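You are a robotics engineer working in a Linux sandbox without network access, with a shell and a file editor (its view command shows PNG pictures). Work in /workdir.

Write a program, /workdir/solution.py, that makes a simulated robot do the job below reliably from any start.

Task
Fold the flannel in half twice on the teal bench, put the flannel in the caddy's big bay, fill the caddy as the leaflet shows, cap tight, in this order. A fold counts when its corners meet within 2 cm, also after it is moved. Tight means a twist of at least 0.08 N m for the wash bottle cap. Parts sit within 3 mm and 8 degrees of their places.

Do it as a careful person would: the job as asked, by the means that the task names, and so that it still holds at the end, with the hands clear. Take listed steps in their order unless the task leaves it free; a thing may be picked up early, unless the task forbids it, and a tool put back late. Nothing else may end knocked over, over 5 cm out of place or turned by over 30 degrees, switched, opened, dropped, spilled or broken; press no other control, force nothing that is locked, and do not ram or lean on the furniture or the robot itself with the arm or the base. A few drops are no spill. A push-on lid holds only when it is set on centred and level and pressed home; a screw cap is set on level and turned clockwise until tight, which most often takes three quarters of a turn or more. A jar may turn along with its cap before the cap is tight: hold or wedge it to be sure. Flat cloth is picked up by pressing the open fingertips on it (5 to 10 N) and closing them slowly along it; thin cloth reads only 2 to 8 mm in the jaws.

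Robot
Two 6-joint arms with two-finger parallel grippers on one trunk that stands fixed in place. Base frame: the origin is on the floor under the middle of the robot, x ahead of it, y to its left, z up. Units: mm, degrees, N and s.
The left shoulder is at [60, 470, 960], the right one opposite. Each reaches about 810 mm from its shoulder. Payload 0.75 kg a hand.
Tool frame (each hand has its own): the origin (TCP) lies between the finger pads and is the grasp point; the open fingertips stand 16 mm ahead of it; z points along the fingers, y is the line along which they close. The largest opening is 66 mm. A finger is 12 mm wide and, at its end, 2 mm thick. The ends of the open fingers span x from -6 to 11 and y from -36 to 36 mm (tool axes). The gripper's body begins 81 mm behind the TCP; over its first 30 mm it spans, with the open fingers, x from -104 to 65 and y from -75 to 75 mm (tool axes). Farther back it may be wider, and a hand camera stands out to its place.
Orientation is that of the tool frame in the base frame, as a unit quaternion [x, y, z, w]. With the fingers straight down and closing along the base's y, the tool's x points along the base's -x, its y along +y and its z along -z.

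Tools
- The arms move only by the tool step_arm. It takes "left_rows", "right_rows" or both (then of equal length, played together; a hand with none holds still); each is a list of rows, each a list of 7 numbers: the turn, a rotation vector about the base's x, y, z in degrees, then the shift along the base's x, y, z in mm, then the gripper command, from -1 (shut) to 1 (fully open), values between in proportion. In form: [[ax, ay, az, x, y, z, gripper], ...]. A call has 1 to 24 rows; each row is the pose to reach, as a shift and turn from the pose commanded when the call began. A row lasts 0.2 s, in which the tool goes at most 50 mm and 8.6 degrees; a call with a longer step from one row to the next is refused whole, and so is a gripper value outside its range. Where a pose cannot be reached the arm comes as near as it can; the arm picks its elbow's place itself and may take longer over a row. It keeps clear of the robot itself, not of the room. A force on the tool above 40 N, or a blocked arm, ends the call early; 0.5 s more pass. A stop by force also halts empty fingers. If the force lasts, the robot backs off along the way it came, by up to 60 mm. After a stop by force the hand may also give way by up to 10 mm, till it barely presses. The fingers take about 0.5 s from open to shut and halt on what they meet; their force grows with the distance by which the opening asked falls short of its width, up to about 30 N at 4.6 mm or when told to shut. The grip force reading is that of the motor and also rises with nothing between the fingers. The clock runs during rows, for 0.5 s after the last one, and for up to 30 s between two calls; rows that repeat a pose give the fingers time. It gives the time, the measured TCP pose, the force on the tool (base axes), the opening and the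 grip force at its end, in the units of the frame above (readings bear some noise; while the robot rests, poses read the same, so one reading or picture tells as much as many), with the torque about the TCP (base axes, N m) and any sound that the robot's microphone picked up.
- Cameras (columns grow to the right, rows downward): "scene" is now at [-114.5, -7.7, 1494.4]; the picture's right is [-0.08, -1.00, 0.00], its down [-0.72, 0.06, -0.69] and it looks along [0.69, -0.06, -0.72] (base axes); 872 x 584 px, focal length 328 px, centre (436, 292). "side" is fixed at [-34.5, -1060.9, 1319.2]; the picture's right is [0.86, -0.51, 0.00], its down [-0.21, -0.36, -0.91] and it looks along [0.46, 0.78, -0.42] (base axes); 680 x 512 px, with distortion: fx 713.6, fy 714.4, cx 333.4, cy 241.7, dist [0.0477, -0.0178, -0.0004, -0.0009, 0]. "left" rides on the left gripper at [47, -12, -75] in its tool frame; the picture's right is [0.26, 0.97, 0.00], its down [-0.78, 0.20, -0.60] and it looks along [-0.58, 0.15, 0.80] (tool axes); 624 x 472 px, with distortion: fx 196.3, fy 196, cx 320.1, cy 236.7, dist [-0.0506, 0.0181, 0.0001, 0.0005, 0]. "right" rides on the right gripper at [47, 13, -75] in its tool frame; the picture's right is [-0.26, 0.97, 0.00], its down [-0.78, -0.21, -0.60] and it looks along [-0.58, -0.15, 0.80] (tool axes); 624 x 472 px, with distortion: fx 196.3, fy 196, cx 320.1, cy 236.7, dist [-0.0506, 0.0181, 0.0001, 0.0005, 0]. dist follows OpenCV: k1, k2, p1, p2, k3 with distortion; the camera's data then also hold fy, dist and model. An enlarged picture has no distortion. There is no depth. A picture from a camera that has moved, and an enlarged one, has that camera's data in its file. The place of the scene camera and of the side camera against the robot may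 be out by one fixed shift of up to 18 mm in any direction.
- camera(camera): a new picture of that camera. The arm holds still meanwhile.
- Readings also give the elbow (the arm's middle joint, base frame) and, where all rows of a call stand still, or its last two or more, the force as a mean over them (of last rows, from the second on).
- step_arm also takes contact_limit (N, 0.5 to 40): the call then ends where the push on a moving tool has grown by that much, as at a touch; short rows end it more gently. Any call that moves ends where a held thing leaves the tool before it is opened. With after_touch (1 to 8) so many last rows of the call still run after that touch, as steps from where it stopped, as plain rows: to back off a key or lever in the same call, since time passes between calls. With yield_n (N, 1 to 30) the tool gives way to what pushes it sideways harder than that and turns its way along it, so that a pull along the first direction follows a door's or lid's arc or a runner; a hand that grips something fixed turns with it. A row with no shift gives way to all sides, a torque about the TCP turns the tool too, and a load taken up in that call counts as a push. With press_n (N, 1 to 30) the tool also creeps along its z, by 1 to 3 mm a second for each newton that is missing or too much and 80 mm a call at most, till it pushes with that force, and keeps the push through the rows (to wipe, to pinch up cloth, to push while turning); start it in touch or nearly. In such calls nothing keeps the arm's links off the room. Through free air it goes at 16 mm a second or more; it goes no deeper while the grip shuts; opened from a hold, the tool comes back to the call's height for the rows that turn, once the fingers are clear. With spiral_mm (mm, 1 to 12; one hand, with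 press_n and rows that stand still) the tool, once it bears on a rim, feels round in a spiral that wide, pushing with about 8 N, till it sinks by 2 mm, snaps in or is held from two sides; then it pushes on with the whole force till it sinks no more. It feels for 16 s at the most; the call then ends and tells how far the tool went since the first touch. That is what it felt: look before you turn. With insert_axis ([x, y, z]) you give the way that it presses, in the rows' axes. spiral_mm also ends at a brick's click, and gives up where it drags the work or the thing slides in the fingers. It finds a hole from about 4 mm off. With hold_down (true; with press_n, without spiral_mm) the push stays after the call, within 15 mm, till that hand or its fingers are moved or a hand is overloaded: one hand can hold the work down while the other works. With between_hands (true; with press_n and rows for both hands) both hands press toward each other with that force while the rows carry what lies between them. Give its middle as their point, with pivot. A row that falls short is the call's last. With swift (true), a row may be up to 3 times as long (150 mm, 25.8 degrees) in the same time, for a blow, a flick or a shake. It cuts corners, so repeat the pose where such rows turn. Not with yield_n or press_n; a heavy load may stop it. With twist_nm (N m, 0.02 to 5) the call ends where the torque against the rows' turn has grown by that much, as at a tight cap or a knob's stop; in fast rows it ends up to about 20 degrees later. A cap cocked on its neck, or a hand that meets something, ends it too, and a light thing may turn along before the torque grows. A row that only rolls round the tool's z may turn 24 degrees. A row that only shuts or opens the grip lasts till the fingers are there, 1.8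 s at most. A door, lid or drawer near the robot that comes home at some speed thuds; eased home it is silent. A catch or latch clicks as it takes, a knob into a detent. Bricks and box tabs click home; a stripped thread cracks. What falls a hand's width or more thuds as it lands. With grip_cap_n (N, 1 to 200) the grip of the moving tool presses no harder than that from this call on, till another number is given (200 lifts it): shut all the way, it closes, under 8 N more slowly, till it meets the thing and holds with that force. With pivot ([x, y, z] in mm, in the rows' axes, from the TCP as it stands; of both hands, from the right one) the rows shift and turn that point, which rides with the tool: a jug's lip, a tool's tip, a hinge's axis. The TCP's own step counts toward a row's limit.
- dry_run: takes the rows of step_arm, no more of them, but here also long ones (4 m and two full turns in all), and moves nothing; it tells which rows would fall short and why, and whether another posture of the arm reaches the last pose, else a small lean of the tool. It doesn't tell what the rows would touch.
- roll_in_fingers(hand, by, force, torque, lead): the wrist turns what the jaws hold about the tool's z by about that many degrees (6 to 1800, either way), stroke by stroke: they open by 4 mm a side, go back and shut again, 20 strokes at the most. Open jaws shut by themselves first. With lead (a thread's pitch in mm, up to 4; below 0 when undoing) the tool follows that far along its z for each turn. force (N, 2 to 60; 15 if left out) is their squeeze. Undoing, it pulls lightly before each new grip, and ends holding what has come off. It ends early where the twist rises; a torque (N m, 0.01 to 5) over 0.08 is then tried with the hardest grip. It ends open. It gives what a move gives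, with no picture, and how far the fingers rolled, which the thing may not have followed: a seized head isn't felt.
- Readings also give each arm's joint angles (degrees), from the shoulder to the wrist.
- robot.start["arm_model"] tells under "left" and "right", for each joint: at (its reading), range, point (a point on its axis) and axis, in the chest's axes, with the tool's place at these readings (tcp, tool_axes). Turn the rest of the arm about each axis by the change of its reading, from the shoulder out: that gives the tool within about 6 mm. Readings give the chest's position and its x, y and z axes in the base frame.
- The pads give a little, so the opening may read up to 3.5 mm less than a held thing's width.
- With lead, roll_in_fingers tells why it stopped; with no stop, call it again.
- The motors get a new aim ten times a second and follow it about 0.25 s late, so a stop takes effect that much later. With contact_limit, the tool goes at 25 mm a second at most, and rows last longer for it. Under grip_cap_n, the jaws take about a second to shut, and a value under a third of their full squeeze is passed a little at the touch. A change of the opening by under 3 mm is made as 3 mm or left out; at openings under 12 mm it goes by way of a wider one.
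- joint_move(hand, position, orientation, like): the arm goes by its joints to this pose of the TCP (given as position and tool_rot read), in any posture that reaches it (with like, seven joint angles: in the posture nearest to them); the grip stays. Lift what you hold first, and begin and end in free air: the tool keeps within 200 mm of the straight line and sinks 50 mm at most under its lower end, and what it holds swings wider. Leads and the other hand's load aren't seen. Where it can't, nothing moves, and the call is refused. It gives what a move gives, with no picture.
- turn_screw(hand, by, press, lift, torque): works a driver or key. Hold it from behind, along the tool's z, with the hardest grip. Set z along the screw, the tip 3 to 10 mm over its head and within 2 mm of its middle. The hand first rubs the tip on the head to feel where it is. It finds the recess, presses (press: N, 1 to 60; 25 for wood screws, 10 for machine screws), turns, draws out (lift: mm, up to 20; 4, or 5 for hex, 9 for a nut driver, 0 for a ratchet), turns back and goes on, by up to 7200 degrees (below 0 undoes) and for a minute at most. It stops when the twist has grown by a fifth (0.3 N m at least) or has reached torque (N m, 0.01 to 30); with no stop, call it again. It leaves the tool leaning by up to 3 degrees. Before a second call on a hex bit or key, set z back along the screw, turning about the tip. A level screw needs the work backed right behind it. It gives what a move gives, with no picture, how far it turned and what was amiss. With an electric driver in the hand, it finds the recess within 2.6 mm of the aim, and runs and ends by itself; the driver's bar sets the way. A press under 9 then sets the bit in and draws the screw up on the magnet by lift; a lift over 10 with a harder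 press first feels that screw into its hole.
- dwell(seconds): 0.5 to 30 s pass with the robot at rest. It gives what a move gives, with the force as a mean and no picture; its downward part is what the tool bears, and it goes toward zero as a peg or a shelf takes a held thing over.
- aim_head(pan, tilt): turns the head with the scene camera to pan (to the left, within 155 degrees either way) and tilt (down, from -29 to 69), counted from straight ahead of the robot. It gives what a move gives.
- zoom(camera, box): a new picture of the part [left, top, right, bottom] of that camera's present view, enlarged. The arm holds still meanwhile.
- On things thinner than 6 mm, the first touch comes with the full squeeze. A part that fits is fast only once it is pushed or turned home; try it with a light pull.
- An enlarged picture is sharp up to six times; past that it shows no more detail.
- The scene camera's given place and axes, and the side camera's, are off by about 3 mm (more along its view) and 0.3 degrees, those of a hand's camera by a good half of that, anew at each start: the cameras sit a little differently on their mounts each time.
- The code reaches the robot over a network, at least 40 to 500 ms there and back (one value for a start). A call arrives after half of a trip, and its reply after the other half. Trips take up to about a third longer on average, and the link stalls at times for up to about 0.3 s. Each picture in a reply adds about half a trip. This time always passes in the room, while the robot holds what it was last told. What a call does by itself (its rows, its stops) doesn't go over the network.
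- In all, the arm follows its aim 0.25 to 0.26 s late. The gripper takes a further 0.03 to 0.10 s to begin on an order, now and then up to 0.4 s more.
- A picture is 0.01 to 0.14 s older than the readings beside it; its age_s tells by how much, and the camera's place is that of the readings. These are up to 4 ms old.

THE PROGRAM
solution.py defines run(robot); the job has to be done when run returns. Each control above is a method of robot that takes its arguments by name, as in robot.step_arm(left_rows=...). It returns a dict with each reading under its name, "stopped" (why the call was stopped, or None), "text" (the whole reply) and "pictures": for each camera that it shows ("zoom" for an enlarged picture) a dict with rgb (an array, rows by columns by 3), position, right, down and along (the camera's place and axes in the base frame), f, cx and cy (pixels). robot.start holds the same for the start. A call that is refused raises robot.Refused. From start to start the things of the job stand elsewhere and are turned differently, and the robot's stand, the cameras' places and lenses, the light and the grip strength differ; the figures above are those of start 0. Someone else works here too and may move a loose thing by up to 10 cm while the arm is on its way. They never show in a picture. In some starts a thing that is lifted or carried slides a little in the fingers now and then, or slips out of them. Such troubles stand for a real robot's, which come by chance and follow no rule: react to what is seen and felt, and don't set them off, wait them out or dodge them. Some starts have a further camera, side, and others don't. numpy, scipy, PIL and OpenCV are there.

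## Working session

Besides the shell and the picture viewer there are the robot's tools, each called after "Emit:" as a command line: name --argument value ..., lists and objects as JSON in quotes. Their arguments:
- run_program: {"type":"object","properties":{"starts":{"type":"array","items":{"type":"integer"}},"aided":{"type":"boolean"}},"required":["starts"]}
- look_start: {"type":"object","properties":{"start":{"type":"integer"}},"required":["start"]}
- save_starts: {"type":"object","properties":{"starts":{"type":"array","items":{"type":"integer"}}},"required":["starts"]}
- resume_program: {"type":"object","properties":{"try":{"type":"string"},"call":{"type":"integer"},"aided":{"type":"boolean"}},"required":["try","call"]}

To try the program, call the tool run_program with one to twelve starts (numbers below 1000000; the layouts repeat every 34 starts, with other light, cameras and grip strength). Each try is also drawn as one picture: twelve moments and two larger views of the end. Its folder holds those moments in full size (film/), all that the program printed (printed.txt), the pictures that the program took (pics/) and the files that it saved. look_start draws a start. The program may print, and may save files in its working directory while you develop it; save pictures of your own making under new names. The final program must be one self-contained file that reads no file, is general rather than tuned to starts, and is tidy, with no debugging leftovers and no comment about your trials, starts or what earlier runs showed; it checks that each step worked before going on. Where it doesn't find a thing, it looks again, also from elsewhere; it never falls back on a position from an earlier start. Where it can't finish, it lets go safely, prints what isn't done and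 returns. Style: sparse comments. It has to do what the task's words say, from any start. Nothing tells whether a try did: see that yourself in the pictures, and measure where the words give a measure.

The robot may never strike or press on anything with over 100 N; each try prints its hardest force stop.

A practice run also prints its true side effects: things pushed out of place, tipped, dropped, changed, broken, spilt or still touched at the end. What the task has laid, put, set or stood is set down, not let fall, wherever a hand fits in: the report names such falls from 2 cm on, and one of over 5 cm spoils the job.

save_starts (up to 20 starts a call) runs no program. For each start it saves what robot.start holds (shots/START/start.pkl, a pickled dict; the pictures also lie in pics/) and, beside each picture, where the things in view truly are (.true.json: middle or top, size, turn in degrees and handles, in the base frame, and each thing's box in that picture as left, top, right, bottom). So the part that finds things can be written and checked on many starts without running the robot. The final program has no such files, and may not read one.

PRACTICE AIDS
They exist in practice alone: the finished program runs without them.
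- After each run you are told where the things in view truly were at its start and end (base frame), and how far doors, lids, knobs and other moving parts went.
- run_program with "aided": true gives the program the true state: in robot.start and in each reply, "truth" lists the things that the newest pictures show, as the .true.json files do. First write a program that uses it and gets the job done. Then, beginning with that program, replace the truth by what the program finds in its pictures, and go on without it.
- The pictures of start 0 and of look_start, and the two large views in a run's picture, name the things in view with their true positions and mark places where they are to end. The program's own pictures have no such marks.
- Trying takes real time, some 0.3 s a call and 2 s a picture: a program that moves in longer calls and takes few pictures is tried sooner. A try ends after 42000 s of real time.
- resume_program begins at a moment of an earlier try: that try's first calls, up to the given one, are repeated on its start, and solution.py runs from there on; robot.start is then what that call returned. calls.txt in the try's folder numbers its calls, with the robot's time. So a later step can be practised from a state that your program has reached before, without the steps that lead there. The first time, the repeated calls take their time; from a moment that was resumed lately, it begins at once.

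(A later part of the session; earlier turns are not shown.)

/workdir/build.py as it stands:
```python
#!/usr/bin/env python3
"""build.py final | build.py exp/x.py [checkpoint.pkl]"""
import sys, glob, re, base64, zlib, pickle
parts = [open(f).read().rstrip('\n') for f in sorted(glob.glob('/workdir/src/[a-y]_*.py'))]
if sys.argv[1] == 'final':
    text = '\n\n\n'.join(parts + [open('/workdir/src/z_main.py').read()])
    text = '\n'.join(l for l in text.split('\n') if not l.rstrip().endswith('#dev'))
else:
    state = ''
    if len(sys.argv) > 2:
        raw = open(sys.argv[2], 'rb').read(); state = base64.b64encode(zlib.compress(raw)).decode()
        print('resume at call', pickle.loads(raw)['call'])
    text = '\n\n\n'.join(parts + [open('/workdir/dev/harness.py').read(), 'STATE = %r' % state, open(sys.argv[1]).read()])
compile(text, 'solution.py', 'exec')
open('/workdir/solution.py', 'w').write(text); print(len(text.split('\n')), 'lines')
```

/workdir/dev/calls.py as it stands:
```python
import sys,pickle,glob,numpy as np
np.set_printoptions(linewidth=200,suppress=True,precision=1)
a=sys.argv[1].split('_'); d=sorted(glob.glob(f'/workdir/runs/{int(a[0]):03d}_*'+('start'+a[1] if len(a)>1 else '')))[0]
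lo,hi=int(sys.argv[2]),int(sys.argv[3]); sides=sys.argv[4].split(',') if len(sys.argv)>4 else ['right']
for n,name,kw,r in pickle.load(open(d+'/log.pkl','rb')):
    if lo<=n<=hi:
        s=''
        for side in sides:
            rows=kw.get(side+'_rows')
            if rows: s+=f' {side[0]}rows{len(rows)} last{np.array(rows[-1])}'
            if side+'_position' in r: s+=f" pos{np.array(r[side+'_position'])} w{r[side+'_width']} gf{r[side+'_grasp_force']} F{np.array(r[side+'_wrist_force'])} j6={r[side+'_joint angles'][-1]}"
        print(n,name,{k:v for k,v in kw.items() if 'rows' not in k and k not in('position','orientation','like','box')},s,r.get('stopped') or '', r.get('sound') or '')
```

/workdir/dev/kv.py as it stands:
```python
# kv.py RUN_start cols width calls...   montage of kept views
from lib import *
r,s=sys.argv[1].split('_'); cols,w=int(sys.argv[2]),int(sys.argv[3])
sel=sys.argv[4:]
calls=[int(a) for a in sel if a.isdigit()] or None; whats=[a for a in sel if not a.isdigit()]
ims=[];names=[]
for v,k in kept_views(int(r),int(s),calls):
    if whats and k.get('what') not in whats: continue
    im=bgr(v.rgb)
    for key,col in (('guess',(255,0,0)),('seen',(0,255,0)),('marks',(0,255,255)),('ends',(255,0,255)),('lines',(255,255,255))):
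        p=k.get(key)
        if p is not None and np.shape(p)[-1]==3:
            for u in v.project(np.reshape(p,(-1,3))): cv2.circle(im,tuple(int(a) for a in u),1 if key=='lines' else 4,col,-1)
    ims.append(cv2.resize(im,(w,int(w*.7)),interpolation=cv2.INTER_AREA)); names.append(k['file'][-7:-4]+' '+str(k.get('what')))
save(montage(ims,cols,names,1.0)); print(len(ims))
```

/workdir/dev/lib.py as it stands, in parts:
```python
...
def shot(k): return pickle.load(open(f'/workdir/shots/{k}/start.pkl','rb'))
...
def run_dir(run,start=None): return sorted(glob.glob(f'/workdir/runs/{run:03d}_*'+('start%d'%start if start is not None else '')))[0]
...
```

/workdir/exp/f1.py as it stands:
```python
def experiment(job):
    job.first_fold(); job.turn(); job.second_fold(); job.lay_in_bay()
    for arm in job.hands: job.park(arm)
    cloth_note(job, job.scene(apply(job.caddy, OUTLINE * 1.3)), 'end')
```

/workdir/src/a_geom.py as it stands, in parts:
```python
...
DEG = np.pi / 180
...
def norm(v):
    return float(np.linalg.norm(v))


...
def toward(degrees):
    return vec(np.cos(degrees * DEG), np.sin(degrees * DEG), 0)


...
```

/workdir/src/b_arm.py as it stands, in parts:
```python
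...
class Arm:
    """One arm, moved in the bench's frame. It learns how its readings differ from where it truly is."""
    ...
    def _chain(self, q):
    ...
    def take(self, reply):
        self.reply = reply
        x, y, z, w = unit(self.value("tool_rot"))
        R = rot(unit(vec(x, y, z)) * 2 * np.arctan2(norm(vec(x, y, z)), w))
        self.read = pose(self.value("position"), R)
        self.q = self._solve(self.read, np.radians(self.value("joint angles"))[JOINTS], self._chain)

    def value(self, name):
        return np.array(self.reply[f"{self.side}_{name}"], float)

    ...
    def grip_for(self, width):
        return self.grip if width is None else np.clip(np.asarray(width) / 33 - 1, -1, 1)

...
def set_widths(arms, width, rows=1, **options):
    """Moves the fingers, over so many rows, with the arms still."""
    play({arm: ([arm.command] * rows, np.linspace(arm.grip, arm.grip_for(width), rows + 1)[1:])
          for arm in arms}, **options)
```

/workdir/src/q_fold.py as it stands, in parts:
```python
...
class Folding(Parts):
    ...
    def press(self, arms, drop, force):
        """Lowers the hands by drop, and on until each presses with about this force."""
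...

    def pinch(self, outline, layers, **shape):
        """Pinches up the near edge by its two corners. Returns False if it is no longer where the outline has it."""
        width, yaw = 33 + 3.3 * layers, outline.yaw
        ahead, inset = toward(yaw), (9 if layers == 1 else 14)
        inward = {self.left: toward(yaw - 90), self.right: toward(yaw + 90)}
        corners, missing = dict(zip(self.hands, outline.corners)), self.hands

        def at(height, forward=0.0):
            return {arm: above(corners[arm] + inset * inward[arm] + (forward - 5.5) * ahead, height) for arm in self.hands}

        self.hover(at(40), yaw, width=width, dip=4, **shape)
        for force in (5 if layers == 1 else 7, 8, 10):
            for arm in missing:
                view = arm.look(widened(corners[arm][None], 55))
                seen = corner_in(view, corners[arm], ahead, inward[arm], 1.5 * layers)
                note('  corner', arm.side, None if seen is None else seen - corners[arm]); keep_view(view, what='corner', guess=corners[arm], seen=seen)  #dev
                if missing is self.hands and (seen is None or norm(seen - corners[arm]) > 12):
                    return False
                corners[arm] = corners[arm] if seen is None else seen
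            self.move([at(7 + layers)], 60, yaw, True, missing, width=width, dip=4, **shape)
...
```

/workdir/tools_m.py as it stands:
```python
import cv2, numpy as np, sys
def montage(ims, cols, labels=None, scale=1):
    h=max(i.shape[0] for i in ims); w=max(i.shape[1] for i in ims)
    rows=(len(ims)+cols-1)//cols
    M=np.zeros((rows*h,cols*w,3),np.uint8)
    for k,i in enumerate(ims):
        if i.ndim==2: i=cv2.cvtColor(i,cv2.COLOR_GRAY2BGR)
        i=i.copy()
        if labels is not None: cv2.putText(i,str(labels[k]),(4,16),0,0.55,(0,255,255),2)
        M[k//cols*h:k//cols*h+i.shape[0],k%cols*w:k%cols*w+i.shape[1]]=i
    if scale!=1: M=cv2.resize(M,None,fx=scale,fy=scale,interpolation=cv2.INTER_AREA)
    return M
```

```bash
cd /workdir; cat runs/043_start24/notes.txt | cut -c1-220; cd dev; python3 calls.py 43_24 44 50 left,right | cut -c1-330; python3 - <<'EOF'
import pickle
for n,name,kw,r in pickle.load(open('/workdir/runs/043_start24/log.pkl','rb'))[-2:]:
    print(n,name,kw); print(r['text'][:900])
EOF
```

```text
[32 48s] outline [[222.0, 392.0], [303.0, 106.0], [592.0, 191.0], [503.0, 477.0]] [312.2  307.03] 16.58
[32 48s]    TRUE flannel [[210, 385, 1], [301, 98, 1], [592, 184, 1], [501, 472, 3]] top 4.00 AB 304 DC 303 max 432
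[35 55s]   press [('left', '0.2 over 3.8 f 7.0')]
[36 57s]   towed [65.99  0.    0.  ] [-7.  -0.9  7.3] 0.27
[40 63s] outline [[277.0, 452.0], [299.0, 153.0], [600.0, 171.0], [579.0, 470.0]] [313.9  307.89] 3.76
[40 63s]    TRUE flannel [[274, 448, 1], [296, 146, 1], [600, 163, 1], [577, 465, 3]] top 3.00 AB 303 DC 304 max 433
[44 74s]   corner left [0.7  2.95 0.  ]
[45 74s]   corner right [-0.12 -2.47  0.  ]
[47 77s]   press [('left', '-0.5 over 0.2 f 13.3'), ('right', '-2.4 over 2.9 f 2.9')]
[48 78s]   press [('left', '-0.5 over 0.2 f 13.3'), ('right', '-2.5 over 5.2 f 8.4')]
[48 78s]   tips [('left', array([1.68, 0.26, 0.57])), ('right', array([1.3 , 1.15, 0.18]))]
[49 80s] STOP stopped in row 1 (left hand): the held thing left the tool; the commanded pose is now the measured one
[49 80s] Traceback (most recent call last):
  File "solution.py", line 1984, in run
    experiment(restore(robot, st) if st else Job(robot))
    ~~~~~~~~~~^^^^^^^^^^^^^^^^^^^^^^^^^^^^^^^^^^^^^^^^^^
  File "solution.py", line 2006, in experiment
    job.first_fold(); job.turn(); job.second_fold(); job.lay_in_bay()
    ~~~~~~~~~~~~~~^^
  File "solution.py", line 1864, in first_fold
    elif self.pinch(outline, 1):
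         ~~~~~~~~~~^^^^^^^^^^^^
  File "solution.py", line 1781, in pinch
    set_widths(missing, 0, 3)
    ~~~~~~~~~~^^^^^^^^^^^^^^^
  File "solution.py", line 550, in set_widths
    play({arm: ([arm.command] * rows, np.linspace(arm.grip, arm.grip_for(width), rows + 1)[1:])
    ~~~~^^^^^^^^^^^^^^^^^^^^^^^^^^^^^^^^^^^^^^^^^^^^^^^^^^^^^^^^^^^^^^^^^^^^^^^^^^^^^^^^^^^^^^^
          for arm in arms}, **options)
          ^^^^^^^^^^^^^^^^^^^^^^^^^^^^
  File "solution.py", line 529, in play
    raise Stopped(reply["stopped"])
<run_path>.Stopped: stopped in row 1 (left hand): the held thing left the tool; the commanded pose is now the measured one

[49 80s] END wall 27.63 cpu 1.27
44 zoom {'camera': 'left'}   
45 zoom {'camera': 'right'}   
46 step_arm {}  lrows6 last[ -0.    0.1  -0.1   0.2   2.6 -32.1   0.1] pos[289.1 438.5 766.9] w36.0 gf0.1 F[ 1.2 -0.4  2.6] j6=-117.8 rrows6 last[ -0.2  -0.5  -0.4   6.9  -0.6 -26.5   0.1] pos[308.  151.9 766.8] w36.0 gf0.1 F[-1.9 -1.3  0.8] j6=-35.4  
47 step_arm {}  lrows3 last[ 0.  -0.1  0.   0.7  0.1 -8.5  0.1] pos[288.8 438.7 758.7] w36.3 gf1.4 F[-1.7  2.2 15.9] j6=-123.3 rrows3 last[  0.    0.1   0.1  -0.8   0.5 -13.4   0.1] pos[308.2 150.9 755.7] w36.0 gf0.2 F[ -5.  -11.5   4.4] j6=-35.5  
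48 step_arm {}  pos[288.8 438.8 758.6] w36.3 gf0.7 F[-1.1  2.2 12.4] j6=-123.4 rrows1 last[-0.7  0.3  0.2 -4.1 -2.1 -7.4  0.1] pos[308.6 151.3 755.7] w36.3 gf1.1 F[3.  4.9 9.9] j6=-35.6  
49 step_arm {}  lrows3 last[ 0.  0.  0.  0.  0.  0. -1.] pos[282.3 438.1 758.4] w22.9 gf2.4 F[-2.4  1.3  6. ] j6=-123.2 rrows3 last[ 0.  0.  0.  0.  0.  0. -1.] pos[307.1 151.9 755.1] w24.5 gf0.7 F[ 5.5 10.1  0.1] j6=-35.8 stopped in row 1 (left hand): the held thing left the tool; the commanded pose is now the measured one 
48 step_arm {'right_rows': [[-0.7076345364280684, 0.3348539374874741, 0.24115152521650246, -4.071469285484227, -2.1420731423787913, -7.351891323157133, 0.09999999999999987]]}
clock: 78.2
left_position: [288.8, 438.8, 758.6]
left_tool_rot: [0.678, 0.728, -0.034, 0.09]
left_wrist_force: [-1.1, 2.2, 12.4]
left_wrist_torque: [0.03, 0.43, -0.03]
left_width: 36.3
left_grasp_force: 0.7
left_joint angles: [-0.7, 12.1, 0.0, 150.3, 38.3, 16.1, -123.4]
left_elbow: [181.0, 472.0, 1240.8]
right_position: [308.6, 151.3, 755.7]
right_tool_rot: [0.736, -0.642, -0.118, -0.181]
right_wrist_force: [3.0, 4.9, 9.9]
right_wrist_torque: [-0.32, 0.36, 0.21]
right_width: 36.3
right_grasp_force: 1.1
right_joint angles: [66.3, 67.4, 0.0, 38.7, 8.5, 50.2, -35.6]
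right_elbow: [180.8, -194.8, 1020.0]
right joints allow a turn about the tool's z of: [210.0, -140.0]
chest position: [-0.3, -0.3, 960.0]
chest axes: [[1.0, 0.0, 0.0004], [0.0, 1.0, 0.0004], [-0.0004, -0.0004, 1.0]]
head pan, tilt: [-4.1, 49.1]
49 step_arm {'left_rows': [[0.0, 0.0, 0.0, 0.0, 0.0, 0.0, -0.2666666666666668], [0.0, 0.0, 0.0, 0.0, 0.0, 0.0, -0.6333333333333334], [0.0, 0.0, 0.0, 0.0, 0.0, 0.0, -1.0]], 'right_rows': [[0.0, 0.0, 0.0, 0.0, 0.0, 0.0, -0.2666666666666668], [0.0, 0.0, 0.0, 0.0, 0.0, 0.0, -0.6333333333333334], [0.0, 0.0, 0.0, 0.0, 0.0, 0.0, -1.0]]}
clock: 79.6
left_position: [282.3, 438.1, 758.4]
left_tool_rot: [0.68, 0.727, -0.042, 0.084]
left_wrist_force: [-2.4, 1.3, 6.0]
left_mean force: [-6.95, 1.85, 16.16]
left_wrist_torque: [0.13, 0.02, -0.02]
left_width: 22.9
left_grasp_force: 2.4
left_joint angles: [-0.9, 12.0, 0.0, 150.8, 37.5, 17.0, -123.2]
left_elbow: [181.0, 472.0, 1240.8]
right_position: [307.1, 151.9, 755.1]
right_tool_rot: [0.736, -0.642, -0.12, -0.179]
right_wrist_force: [5.5, 10.1, 0.1]
right_mean force: [-1.95, -5.38, 7.5]
right_wrist_torque: [-0.17, 0.05, 0.01]
right_width: 24.5
right_grasp_force: 0.7
right_joint angles: [66.3, 67.5, 0.0, 38.6, 8.9, 50.3, -35.8]
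right_elbow: [180.8, -194.8, 1020.0]
left joints allow a turn about the tool's z of: [50.0, -230.0]
right joints allow a turn about the tool's z of: [210.0, -140.0]
chest position: [-0.2, -0.2, 960.0]
chest axes: [[1.0, 0.0, 0.0002], [0.0, 1.0, 0.0002], [
```

```bash
cd /workdir; python3 - <<'EOF'
p='/workdir/src/q_fold.py'; s=open(p).read()
s=s.replace('''        ahead, inset = toward(yaw), (9 if layers == 1 else 14)
''','''        ahead, (inset, dip, first) = toward(yaw), (9, 1, 5) if layers == 1 else (14, 4, 7)
''')
s=s.replace("width=width, dip=4, **shape","width=width, dip=dip, **shape").replace("for force in (5 if layers == 1 else 7, 8, 10):","for force in (first, 8, 10):")
s=s.replace('''            set_widths(missing, 0, 3)
''','''            self.gather(missing, force)
''')
s=s.replace('''    def pinch(self, outline, layers, **shape):''','''    def gather(self, arms, force):
        """Shuts the pressing fingers slowly. If a stop takes their push away, they press anew."""
        for _ in range(4):
            try:
                return set_widths(arms, 0, int(max(arm.width for arm in arms) / 17) + 1)
            except Stopped:
                for arm in arms:
                    arm.grip = arm.grip_for(arm.width)
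                self.press(arms, 0, force)

    def pinch(self, outline, layers, **shape):''')
open(p,'w').write(s)
EOF
./build.py exp/f1.py runs/028_start24/ck_cal.pkl
```

```text
resume at call 31
2019 lines
```

Emit:
resume_program --try "028_start24" --call 31 --aided true

```text
start 24: the program ran to its end; ended at 262 s after 113 calls; force stops 0; side effects: none; picture: runs/044_start24/film.png
truly, at the start (base frame, mm): flannel middle [406.0, 283.0, 741.0], its own corners [[210.0, 385.0, 741.0], [301.0, 98.0, 741.0], [592.0, 184.0, 741.0], [501.0, 472.0, 743.0]], 100% lying open; teal bench top [520.0, 80.0, 740.0], turned -90.0 degrees; caddy's big bay top [451.0, -70.0, 748.0], turned -90.0 degrees; velvet record brush middle [486.0, -302.0, 758.0], turned -178.0 degrees; record wash bottle middle [569.0, -226.0, 780.0], turned 74.0 degrees; record weight middle [655.0, -370.0, 758.0], turned -44.0 degrees; spindle adapter middle [381.0, -317.0, 749.0], turned 168.0 degrees; spindle adapter middle [318.0, -422.0, 749.0], turned -52.0 degrees; stylus brush middle [253.0, -250.0, 760.0], turned -116.0 degrees; wash bottle cap middle [305.0, -262.0, 749.0], turned 152.0 degrees; record care caddy middle [385.0, -70.0, 761.0], turned -90.0 degrees; leaflet middle [716.0, 76.0, 873.0], turned -98.0 degrees; brush stand middle [495.0, -235.0, 749.0], turned 180.0 degrees
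truly, at the end (base frame, mm): flannel middle [444.0, -61.0, 759.0], its own corners [[527.0, -67.0, 758.0], [524.0, -109.0, 749.0], [514.0, -123.0, 750.0], [490.0, -113.0, 752.0]], 24% lying open; teal bench top [520.0, 80.0, 740.0], turned -90.0 degrees; caddy's big bay top [451.0, -70.0, 748.0], turned -90.0 degrees; velvet record brush middle [486.0, -302.0, 758.0], turned -178.0 degrees; record wash bottle middle [569.0, -226.0, 780.0], turned 74.0 degrees; record weight middle [655.0, -370.0, 758.0], turned -44.0 degrees; spindle adapter middle [381.0, -317.0, 749.0], turned 168.0 degrees; spindle adapter middle [318.0, -422.0, 749.0], turned -52.0 degrees; stylus brush middle [253.0, -250.0, 760.0], turned -116.0 degrees; wash bottle cap middle [305.0, -262.0, 749.0], turned 152.0 degrees; brush stand middle [495.0, -235.0, 749.0], turned 180.0 degrees
```

```bash
cd /workdir; cat runs/044_start24/notes.txt | cut -c1-200 | sed 's/^\[\([0-9]*\) [0-9]*s\] */\1 /' | tail -n +6; cd dev; python3 kv.py 44_24 4 330 under over flannel carry end
```

```text
40 TRUE flannel [[274, 448, 1], [296, 146, 1], [600, 163, 1], [577, 465, 3]] top 3.00 AB 303 DC 304 max 433
44 corner left [1.45 2.96 0.  ]
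45 corner right [-0.14 -3.76  0.  ]
47 press [('left', '0.1 over 0.8 f 7.9'), ('right', '-1.7 over 3.7 f 2.4')]
48 press [('left', '0.1 over 0.8 f 7.9'), ('right', '-2.0 over 6.4 f 3.4')]
49 press [('left', '0.1 over 0.8 f 7.9'), ('right', '-2.1 over 8.0 f 3.0')]
50 press [('left', '0.1 over 0.8 f 7.9'), ('right', '-2.2 over 10.1 f 5.0')]
50 tips [('left', array([ 1.46, -0.23,  1.15])), ('right', array([1.84, 3.37, 0.74]))]
51 shut 3.40 2.80
52 pinched 2.80 2.50
57 far left [427.54 375.7  740.  ] [442.94 379.2  742.  ]
58 far right None [445.29  79.68 742.  ]
59 under 0.41 [[426.3, 375.7], [429.4, 76.1]]
59 TRUE under [[295, 383, 93], [293, 83, 94], [429, 74, 1], [427, 377, 3]] top 105.00 AB 160 DC 165 max 349
61 over 0.80 [[422.2, 373.2], [404.5, 74.2]] [[4.1, 2.5], [24.9, 2.0]]
61 TRUE over [[373, 378, 12], [375, 77, 10], [428, 74, 1], [427, 376, 3]] top 24.00 AB 55 DC 54 max 309
63 over 0.80 [[421.2, 379.8], [427.9, 80.3]] [[5.0, -4.1], [1.5, -4.2]]
63 TRUE over [[377, 380, 12], [400, 81, 12], [433, 73, 1], [428, 376, 3]] top 25.00 AB 52 DC 36 max 312
65 over 0.81 [[424.0, 375.7], [430.2, 76.3]] [[2.3, -0.1], [-0.8, -0.1]]
65 TRUE over [[383, 376, 12], [401, 76, 14], [435, 70, 1], [428, 373, 3]] top 27.00 AB 46 DC 37 max 311
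65 CHECKPOINT over1
68 press [('left', '1.4 over 1.0 f 2.4'), ('right', '-0.5 over 1.9 f 1.8')]
69 press [('left', '1.5 over 1.9 f 3.1'), ('right', '-0.6 over 4.0 f 3.2')]
70 press [('left', '1.3 over 2.5 f 4.2'), ('right', '-0.6 over 4.0 f 3.2')]
71 CHECKPOINT fold1
76 outline [[287.0, 370.0], [282.0, 67.0], [429.0, 70.0], [424.0, 374.0]] [153.97 311.04] 0.45
76 TRUE flannel [[423, 375, 8], [427, 79, 15], [435, 70, 1], [428, 373, 2]] top 16.00 AB 8 DC 18 max 305
80 press [('left', '1.7 over 1.4 f 9.3'), ('right', '-0.0 over 3.1 f 3.3')]
82 slid [('left', array([-8.9,  4.3,  3.2])), ('right', array([ -4.3, -12.2,   4.4]))]
83 CHECKPOINT turned
88 outline [[275.0, 219.0], [288.0, 71.0], [595.0, 101.0], [571.0, 239.0]] [314.17 157.93] 5.59
88 TRUE flannel [[593, 100, 9], [297, 77, 14], [290, 71, 1], [590, 95, 2]] top 15.00 AB 9 DC 16 max 304
91 corner left [ 0.12 -0.25  0.  ]
92 corner right [ 1.63 -3.17  0.  ]
94 press [('left', '-0.8 over 1.3 f 0.6'), ('right', '-2.4 over 3.5 f 4.1')]
95 press [('left', '-1.0 over 3.0 f 9.7'), ('right', '-2.4 over 6.0 f 8.4')]
95 tips [('left', array([ 2.78, -0.99,  1.8 ])), ('right', array([ 0.66, -0.06,  0.31]))]
96 shut 4.30 2.80
97 pinched 4.30 2.50
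102 far left [440.7  218.63 740.  ] [439.3  231.23 744.  ]
103 far right [429.03  76.64 740.  ] [444.43  79.44 744.  ]
104 under 0.40 [[434.0, 224.3], [427.0, 72.6]]
104 TRUE under [[428, 78, 10], [292, 95, 104], [250, 186, 13], [429, 80, 1]] top 109.00 AB 9 DC 135 max 208
106 over 0.59 [[414.2, 233.8], [399.1, 82.6]] [[19.8, -9.4], [27.9, -10.0]]
106 TRUE over [[428, 76, 8], [370, 91, 26], [292, 171, 15], [429, 80, 1]] top 36.00 AB 8 DC 112 max 166
108 over 0.68 [[435.4, 219.3], [411.1, 69.3]] [[-1.4, 5.1], [15.9, 3.3]]
108 TRUE over [[433, 76, 10], [397, 81, 26], [311, 161, 11], [431, 79, 2]] top 36.00 AB 9 DC 118 max 149
110 over 0.69 [[434.2, 225.2], [423.7, 73.6]] [[-0.2, -0.9], [3.3, -1.0]]
110 TRUE over [[447, 85, 12], [411, 87, 26], [316, 155, 10], [443, 86, 2]] top 36.00 AB 11 DC 118 max 149
110 CHECKPOINT over2
113 press [('left', '3.2 over 1.3 f 5.8'), ('right', '0.2 over 0.5 f 1.2')]
114 press [('left', '3.2 over 1.3 f 5.8'), ('right', '-0.4 over 2.8 f 1.5')]
115 press [('left', '3.2 over 1.3 f 5.8'), ('right', '-0.4 over 5.6 f 3.8')]
116 CHECKPOINT fold2
121 outline [[298.0, 219.0], [291.0, 71.0], [442.0, 83.0], [440.0, 221.0]] [156.99 151.6 ] 0.89
121 TRUE flannel [[447, 82, 3], [433, 84, 5], [348, 167, 9], [443, 86, 1]] top 33.00 AB 6 DC 119 max 131
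124 corner left [-5.97  6.8   0.  ]
125 corner right [ 0.16 -5.16  0.  ]
127 press [('left', '-1.0 over 1.3 f 10.2'), ('right', '-2.4 over 3.6 f 4.0')]
128 press [('left', '-1.0 over 1.3 f 10.2'), ('right', '-2.2 over 6.4 f 6.9')]
128 tips [('left', array([ 1.99, -0.35,  1.77])), ('right', array([1.6 , 1.09, 0.59]))]
129 shut 6.50 8.70
130 pinched 6.50 8.40
135 TRUE carry [[539, -82, 37], [540, -110, 58], [551, -119, 74], [522, -88, 31]] top 195.00 AB 19 DC 21 max 60
139 CHECKPOINT laid
144 TRUE end [[530, -60, 18], [527, -102, 9], [517, -116, 10], [493, -106, 12]] top 36.00 AB 59 DC 17 max 59
144 END wall 483.02 cpu 6.52
15
```

View /workdir/tmp/a.png

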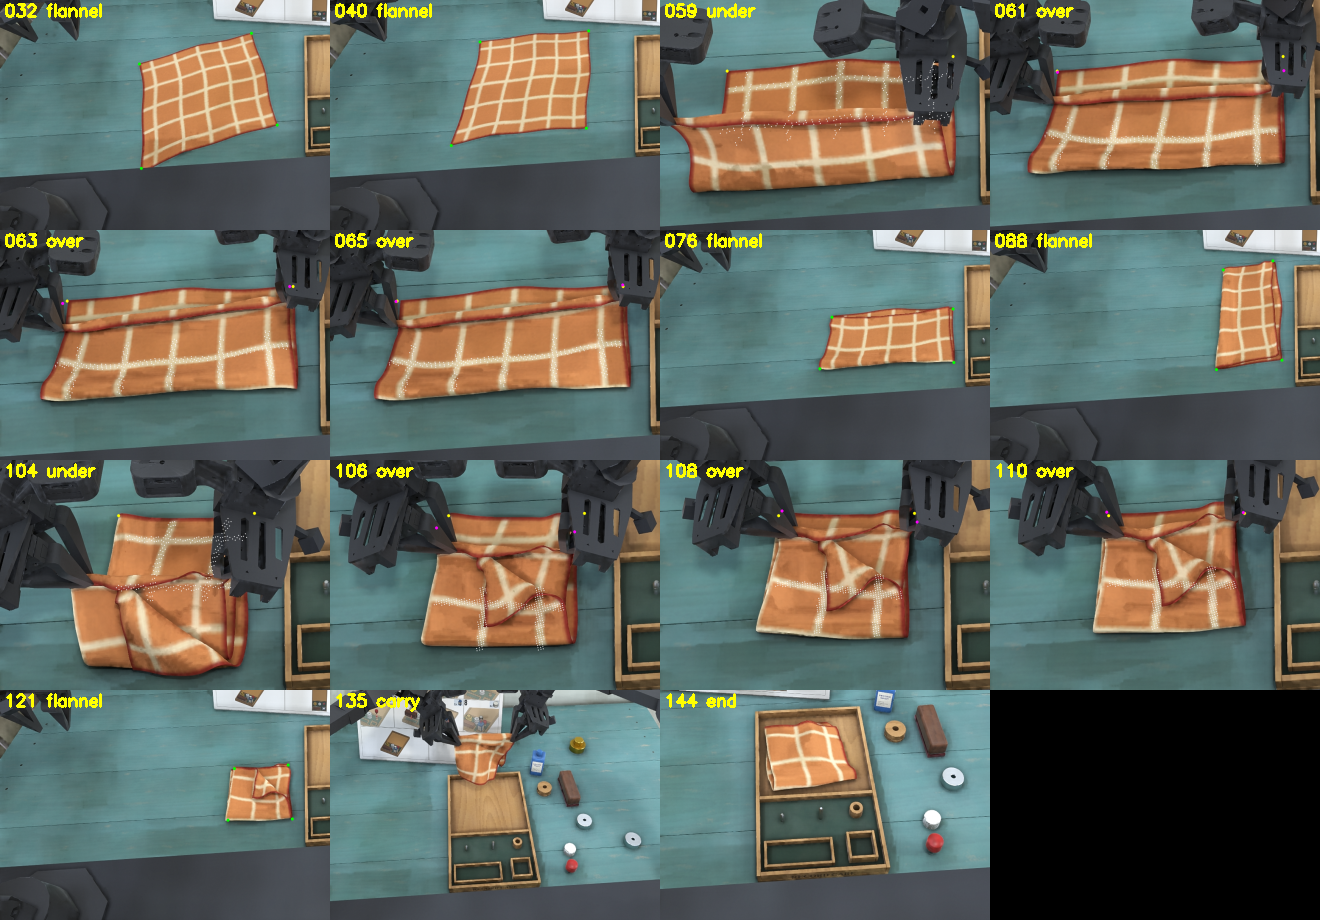

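```bash
cd /workdir/dev; python3 kv.py 44_24 4 330 corner lifted far; python3 calls.py 44_24 93 97 left,right | cut -c1-330
```

```text
16
93 step_arm {}  lrows6 last[ -0.4  -0.4   0.5   6.4  -1.3 -28.5   0.2] pos[285.8 203.  770.1] w40.0 gf0.1 F[-3.7  2.7  3.6] j6=-128.8 rrows6 last[  0.1   0.1  -0.5   7.3  -5.6 -30.5   0.2] pos[296.9  72.1 767.4] w40.0 gf0.0 F[0.6 1.4 2.5] j6=-50.7  
94 step_arm {}  lrows3 last[ -0.3  -0.   -0.1   0.7  -1.8 -10.4   0.2] pos[289.  201.5 760.6] w40.0 gf0.0 F[-2.5  2.8  4.2] j6=-139.9 rrows3 last[  0.7  -0.3   0.1   2.    4.5 -10.4   0.2] pos[296.7  71.6 755.9] w40.3 gf0.3 F[-5.7 -8.9  6.6] j6=-51.2  
95 step_arm {}  lrows1 last[ 0.2  0.3 -0.3 -3.3  0.5 -2.9  0.2] pos[289.4 201.4 760.4] w40.0 gf0.0 F[-4.6  7.  13.3] j6=-139.4 rrows1 last[ 0.   0.   0.2 -1.9  0.9 -2.5  0.2] pos[297.1  72.  755.9] w40.3 gf1.2 F[ -5.6 -13.4  10.9] j6=-51.3  
96 step_arm {}  lrows3 last[ 0.  0.  0.  0.  0.  0. -1.] pos[289.3 198.3 760.3] w4.3 gf33.1 F[-1.4  1.8  6.6] j6=-140.0 rrows3 last[ 0.  0.  0.  0.  0.  0. -1.] pos[299.   75.9 756. ] w2.8 gf7.5 F[-2.9 -5.6  5.2] j6=-51.6  
97 step_arm {}  lrows7 last[-1.1  3.1  0.5 14.5  0.2 45.4 -1. ] pos[296.  201.2 795.1] w4.3 gf33.1 F[-0.7 -2.1 -3.7] j6=-105.2 rrows7 last[ 0.6  3.3 -0.8 13.2  1.9 59.6 -1. ] pos[303.6  73.9 793.1] w2.5 gf6.9 F[-0.1  1.1 -3.9] j6=-51.4  
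```

View /workdir/tmp/a.png

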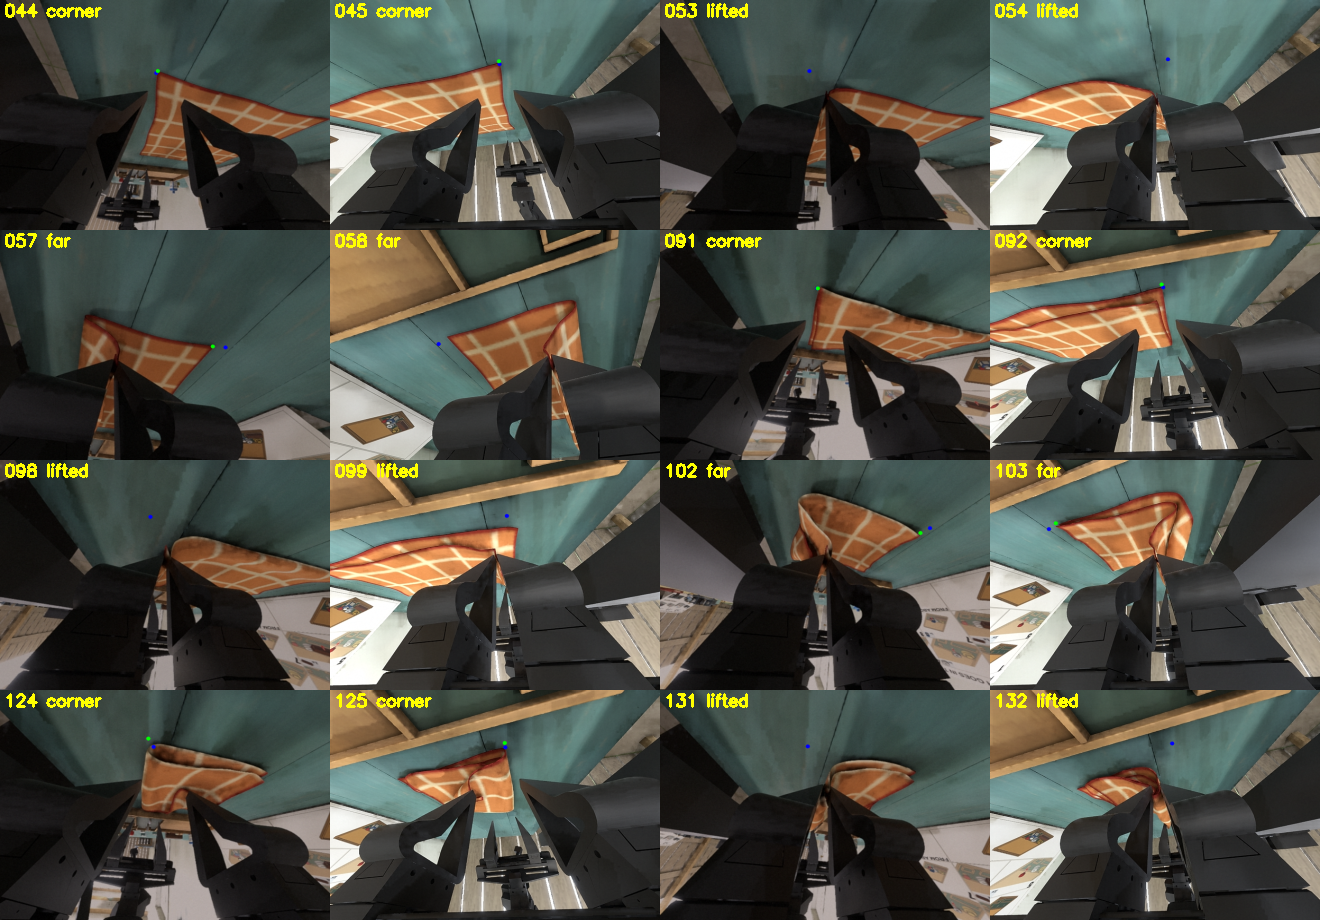

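```bash
cd /workdir/dev; cat > stiff.py <<'EOF'
from lib import *
class R0: pass
for run,st in ((44,24),(42,14)):
  r=R0(); r.start=shot(st)
  log=pickle.load(open(run_dir(run,st)+'/log.pkl','rb'))
  for side in ('left','right'):
    arm=Arm(r,side); prev=None; E=[];Tq=[]
    for n,name,kw,rep in log:
        if side+'_position' not in rep: continue
        arm.take(rep); W=np.r_[arm.value('wrist_force')/1000,arm.value('wrist_torque')]
        T,J,_=arm._chain(arm.q); tau=J.T@W
        rows=kw.get(side+'_rows')
        if prev is not None and rows and not rep['stopped'] and norm(np.array(rows[-1][3:6]))<16 and norm(np.array(rows[-1][:3]))<2 and abs(arm.q[4])>.4:
            d=np.r_[rows[-1][3:6],np.radians(rows[-1][:3])]
            E.append(np.linalg.solve(J,d)-(arm.q-prev[0])); Tq.append(tau-prev[1])
        prev=(arm.q.copy(),tau)
    E=np.array(E);Tq=np.array(Tq)
    print(run,side,len(E),'K',-(Tq*Tq).sum(0)/(E*Tq).sum(0),'corr',np.array([np.corrcoef(E[:,j],Tq[:,j])[0,1] for j in range(6)]))
EOF
python3 stiff.py
```

```text
44 left 9 K [ 271.95  325.74  440.84 -157.98  364.99   11.56] corr [-0.33 -0.37 -0.52  0.25 -0.42 -0.44]
44 right 19 K [367.51 586.85 301.43  49.46 460.68  87.01] corr [-0.46 -0.39 -0.7  -0.62 -0.49 -0.11]
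42 left 12 K [135.27 270.77 217.17  37.08 130.66 -11.34] corr [-0.7  -0.45 -0.8  -0.47 -0.7   0.35]
42 right 13 K [ 197.54  453.74  464.57 -811.78  213.18   53.37] corr [-0.51 -0.48 -0.81  0.01 -0.73 -0.39]
```

```bash
cd /workdir/dev; cat > stiff.py <<'EOF'
from lib import *
class R0: pass
for run,st,calls in ((44,24,(48,49,50,69,70,95,114,115,128)),(42,14,(78,123,144)),(43,24,(48,))):
  r=R0(); r.start=shot(st)
  log=pickle.load(open(run_dir(run,st)+'/log.pkl','rb'))
  for side in ('right','left'):
    arm=Arm(r,side); prev=None
    for n,name,kw,rep in log:
        if side+'_position' not in rep: continue
        arm.take(rep); W=np.r_[arm.value('wrist_force')/1000,arm.value('wrist_torque')]
        T,J,_=arm._chain(arm.q); tau=J.T@W
        rows=kw.get(side+'_rows')
        if n in calls and rows:
            d=np.r_[rows[-1][3:6],np.radians(rows[-1][:3])]
            e=np.linalg.solve(J,d)-(arm.q-prev[0])
            print(n,side,'e',e/DEG,'dq',(arm.q-prev[0])/DEG,'K',(-(tau-prev[1])/e).round())
        prev=(arm.q.copy(),tau)
EOF
python3 stiff.py
```

```text
48 right e [-0.03  0.03  0.35  0.06  0.15 -0.17] dq [ 0.04  0.31 -0.47 -0.01 -0.34  0.09] K [-710. 2028.  154.    8.  189.    3.]
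49 right e [ 0.    0.34  0.29 -0.3   0.39  0.29] dq [-0.   -0.11  0.34  0.32 -0.49 -0.33] K [6570.  355.  564.   10.  310.    4.]
50 right e [-0.01  0.14 -0.1  -0.03 -0.09  0.12] dq [ 0.01  0.11 -0.22 -0.03  0.09  0.05] K [4873. -280. 1114.   60. 1120.   17.]
69 right e [-0.11  0.01  0.43 -0.15 -0.27  0.38] dq [-0.03  0.26 -0.52  0.21  0.38 -0.42] K [-194. 4245.   24.  -39.   23.    5.]
95 right e [ 0.24  0.21  0.15  0.13 -0.37  0.01] dq [-0.03  0.1  -0.21  0.01  0.14 -0.18] K [253. 429. -71.  46.  83. -91.]
114 right e [-0.21 -0.06  0.6  -0.14 -0.38  0.29] dq [ 0.01  0.41 -0.71  0.2   0.43 -0.37] K [ 66. 486. -88.  17.  86.  -6.]
115 right e [-0.25  0.28 -0.2  -0.14  0.23  0.11] dq [-0.    0.02  0.12  0.19 -0.74 -0.19] K [  35.  341. -326.   50.   72.  -13.]
128 right e [ 0.28  0.24  0.37 -0.32  0.12  0.24] dq [-0.09  0.08 -0.06  0.46 -0.37 -0.4 ] K [-48. 666. 473.  43. 521.   9.]
69 left e [ 0.    0.05  0.17 -0.6  -0.11  0.64] dq [-0.    0.08 -0.17  0.68  0.28 -0.73] K [2741.  684.  223.    1. -170.    0.]
70 left e [-0.02  0.1   0.57 -0.08 -0.2   0.39] dq [ 0.02  0.04  0.01  0.06 -0.21 -0.05] K [-298.  487.  138.   85. -106.   -2.]
95 left e [ 0.46  0.29  0.39  1.56 -0.19 -1.47] dq [-0.2   0.12 -0.1  -0.25  0.29  0.1 ] K [ 35. 411. -80.   5.  55.  -2.]
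78 right e [ 0.01  0.23  0.26  0.01 -0.06 -0.01] dq [-0.01 -0.    0.02  0.01 -0.13 -0.02] K [ 2414.  1046.   800.  -223. -1104.  -261.]
123 right e [-0.   -0.02 -0.06  0.05 -0.82  0.14] dq [-0.    0.22 -0.49 -0.08  0.63 -0.01] K [-7279.  -101.  1310.   255.    74.    70.]
144 right e [-0.27  0.21  0.35 -0.1   0.25  0.05] dq [-0.01  0.08 -0.14  0.11 -0.51 -0.07] K [-30. 533. 423. -23. 343. -20.]
78 left e [-0.24  0.06 -0.03  0.62  0.39 -0.53] dq [ 0.15 -0.06  0.17 -0.62 -0.39  0.62] K [   95.   795. -1169.    -5.     6.    -4.]
123 left e [ 0.34 -0.08  0.06  0.21 -0.46  0.15] dq [-0.08  0.1  -0.06 -0.19  0.18  0.04] K [  77.  168. -849.   10.  -13.  -20.]
144 left e [ 0.41 -0.05  0.78 -0.37 -0.27  0.46] dq [ 0.03  0.06 -0.    0.37 -0.02 -0.46] K [  131. -1540.   152.    73.     7.    -1.]
48 right e [ 0.28  0.66 -0.25 -0.18  0.88  0.13] dq [-0.04 -0.35  0.87  0.22 -1.01 -0.17] K [  131.   619. -1499.    85.   227.    49.]
```

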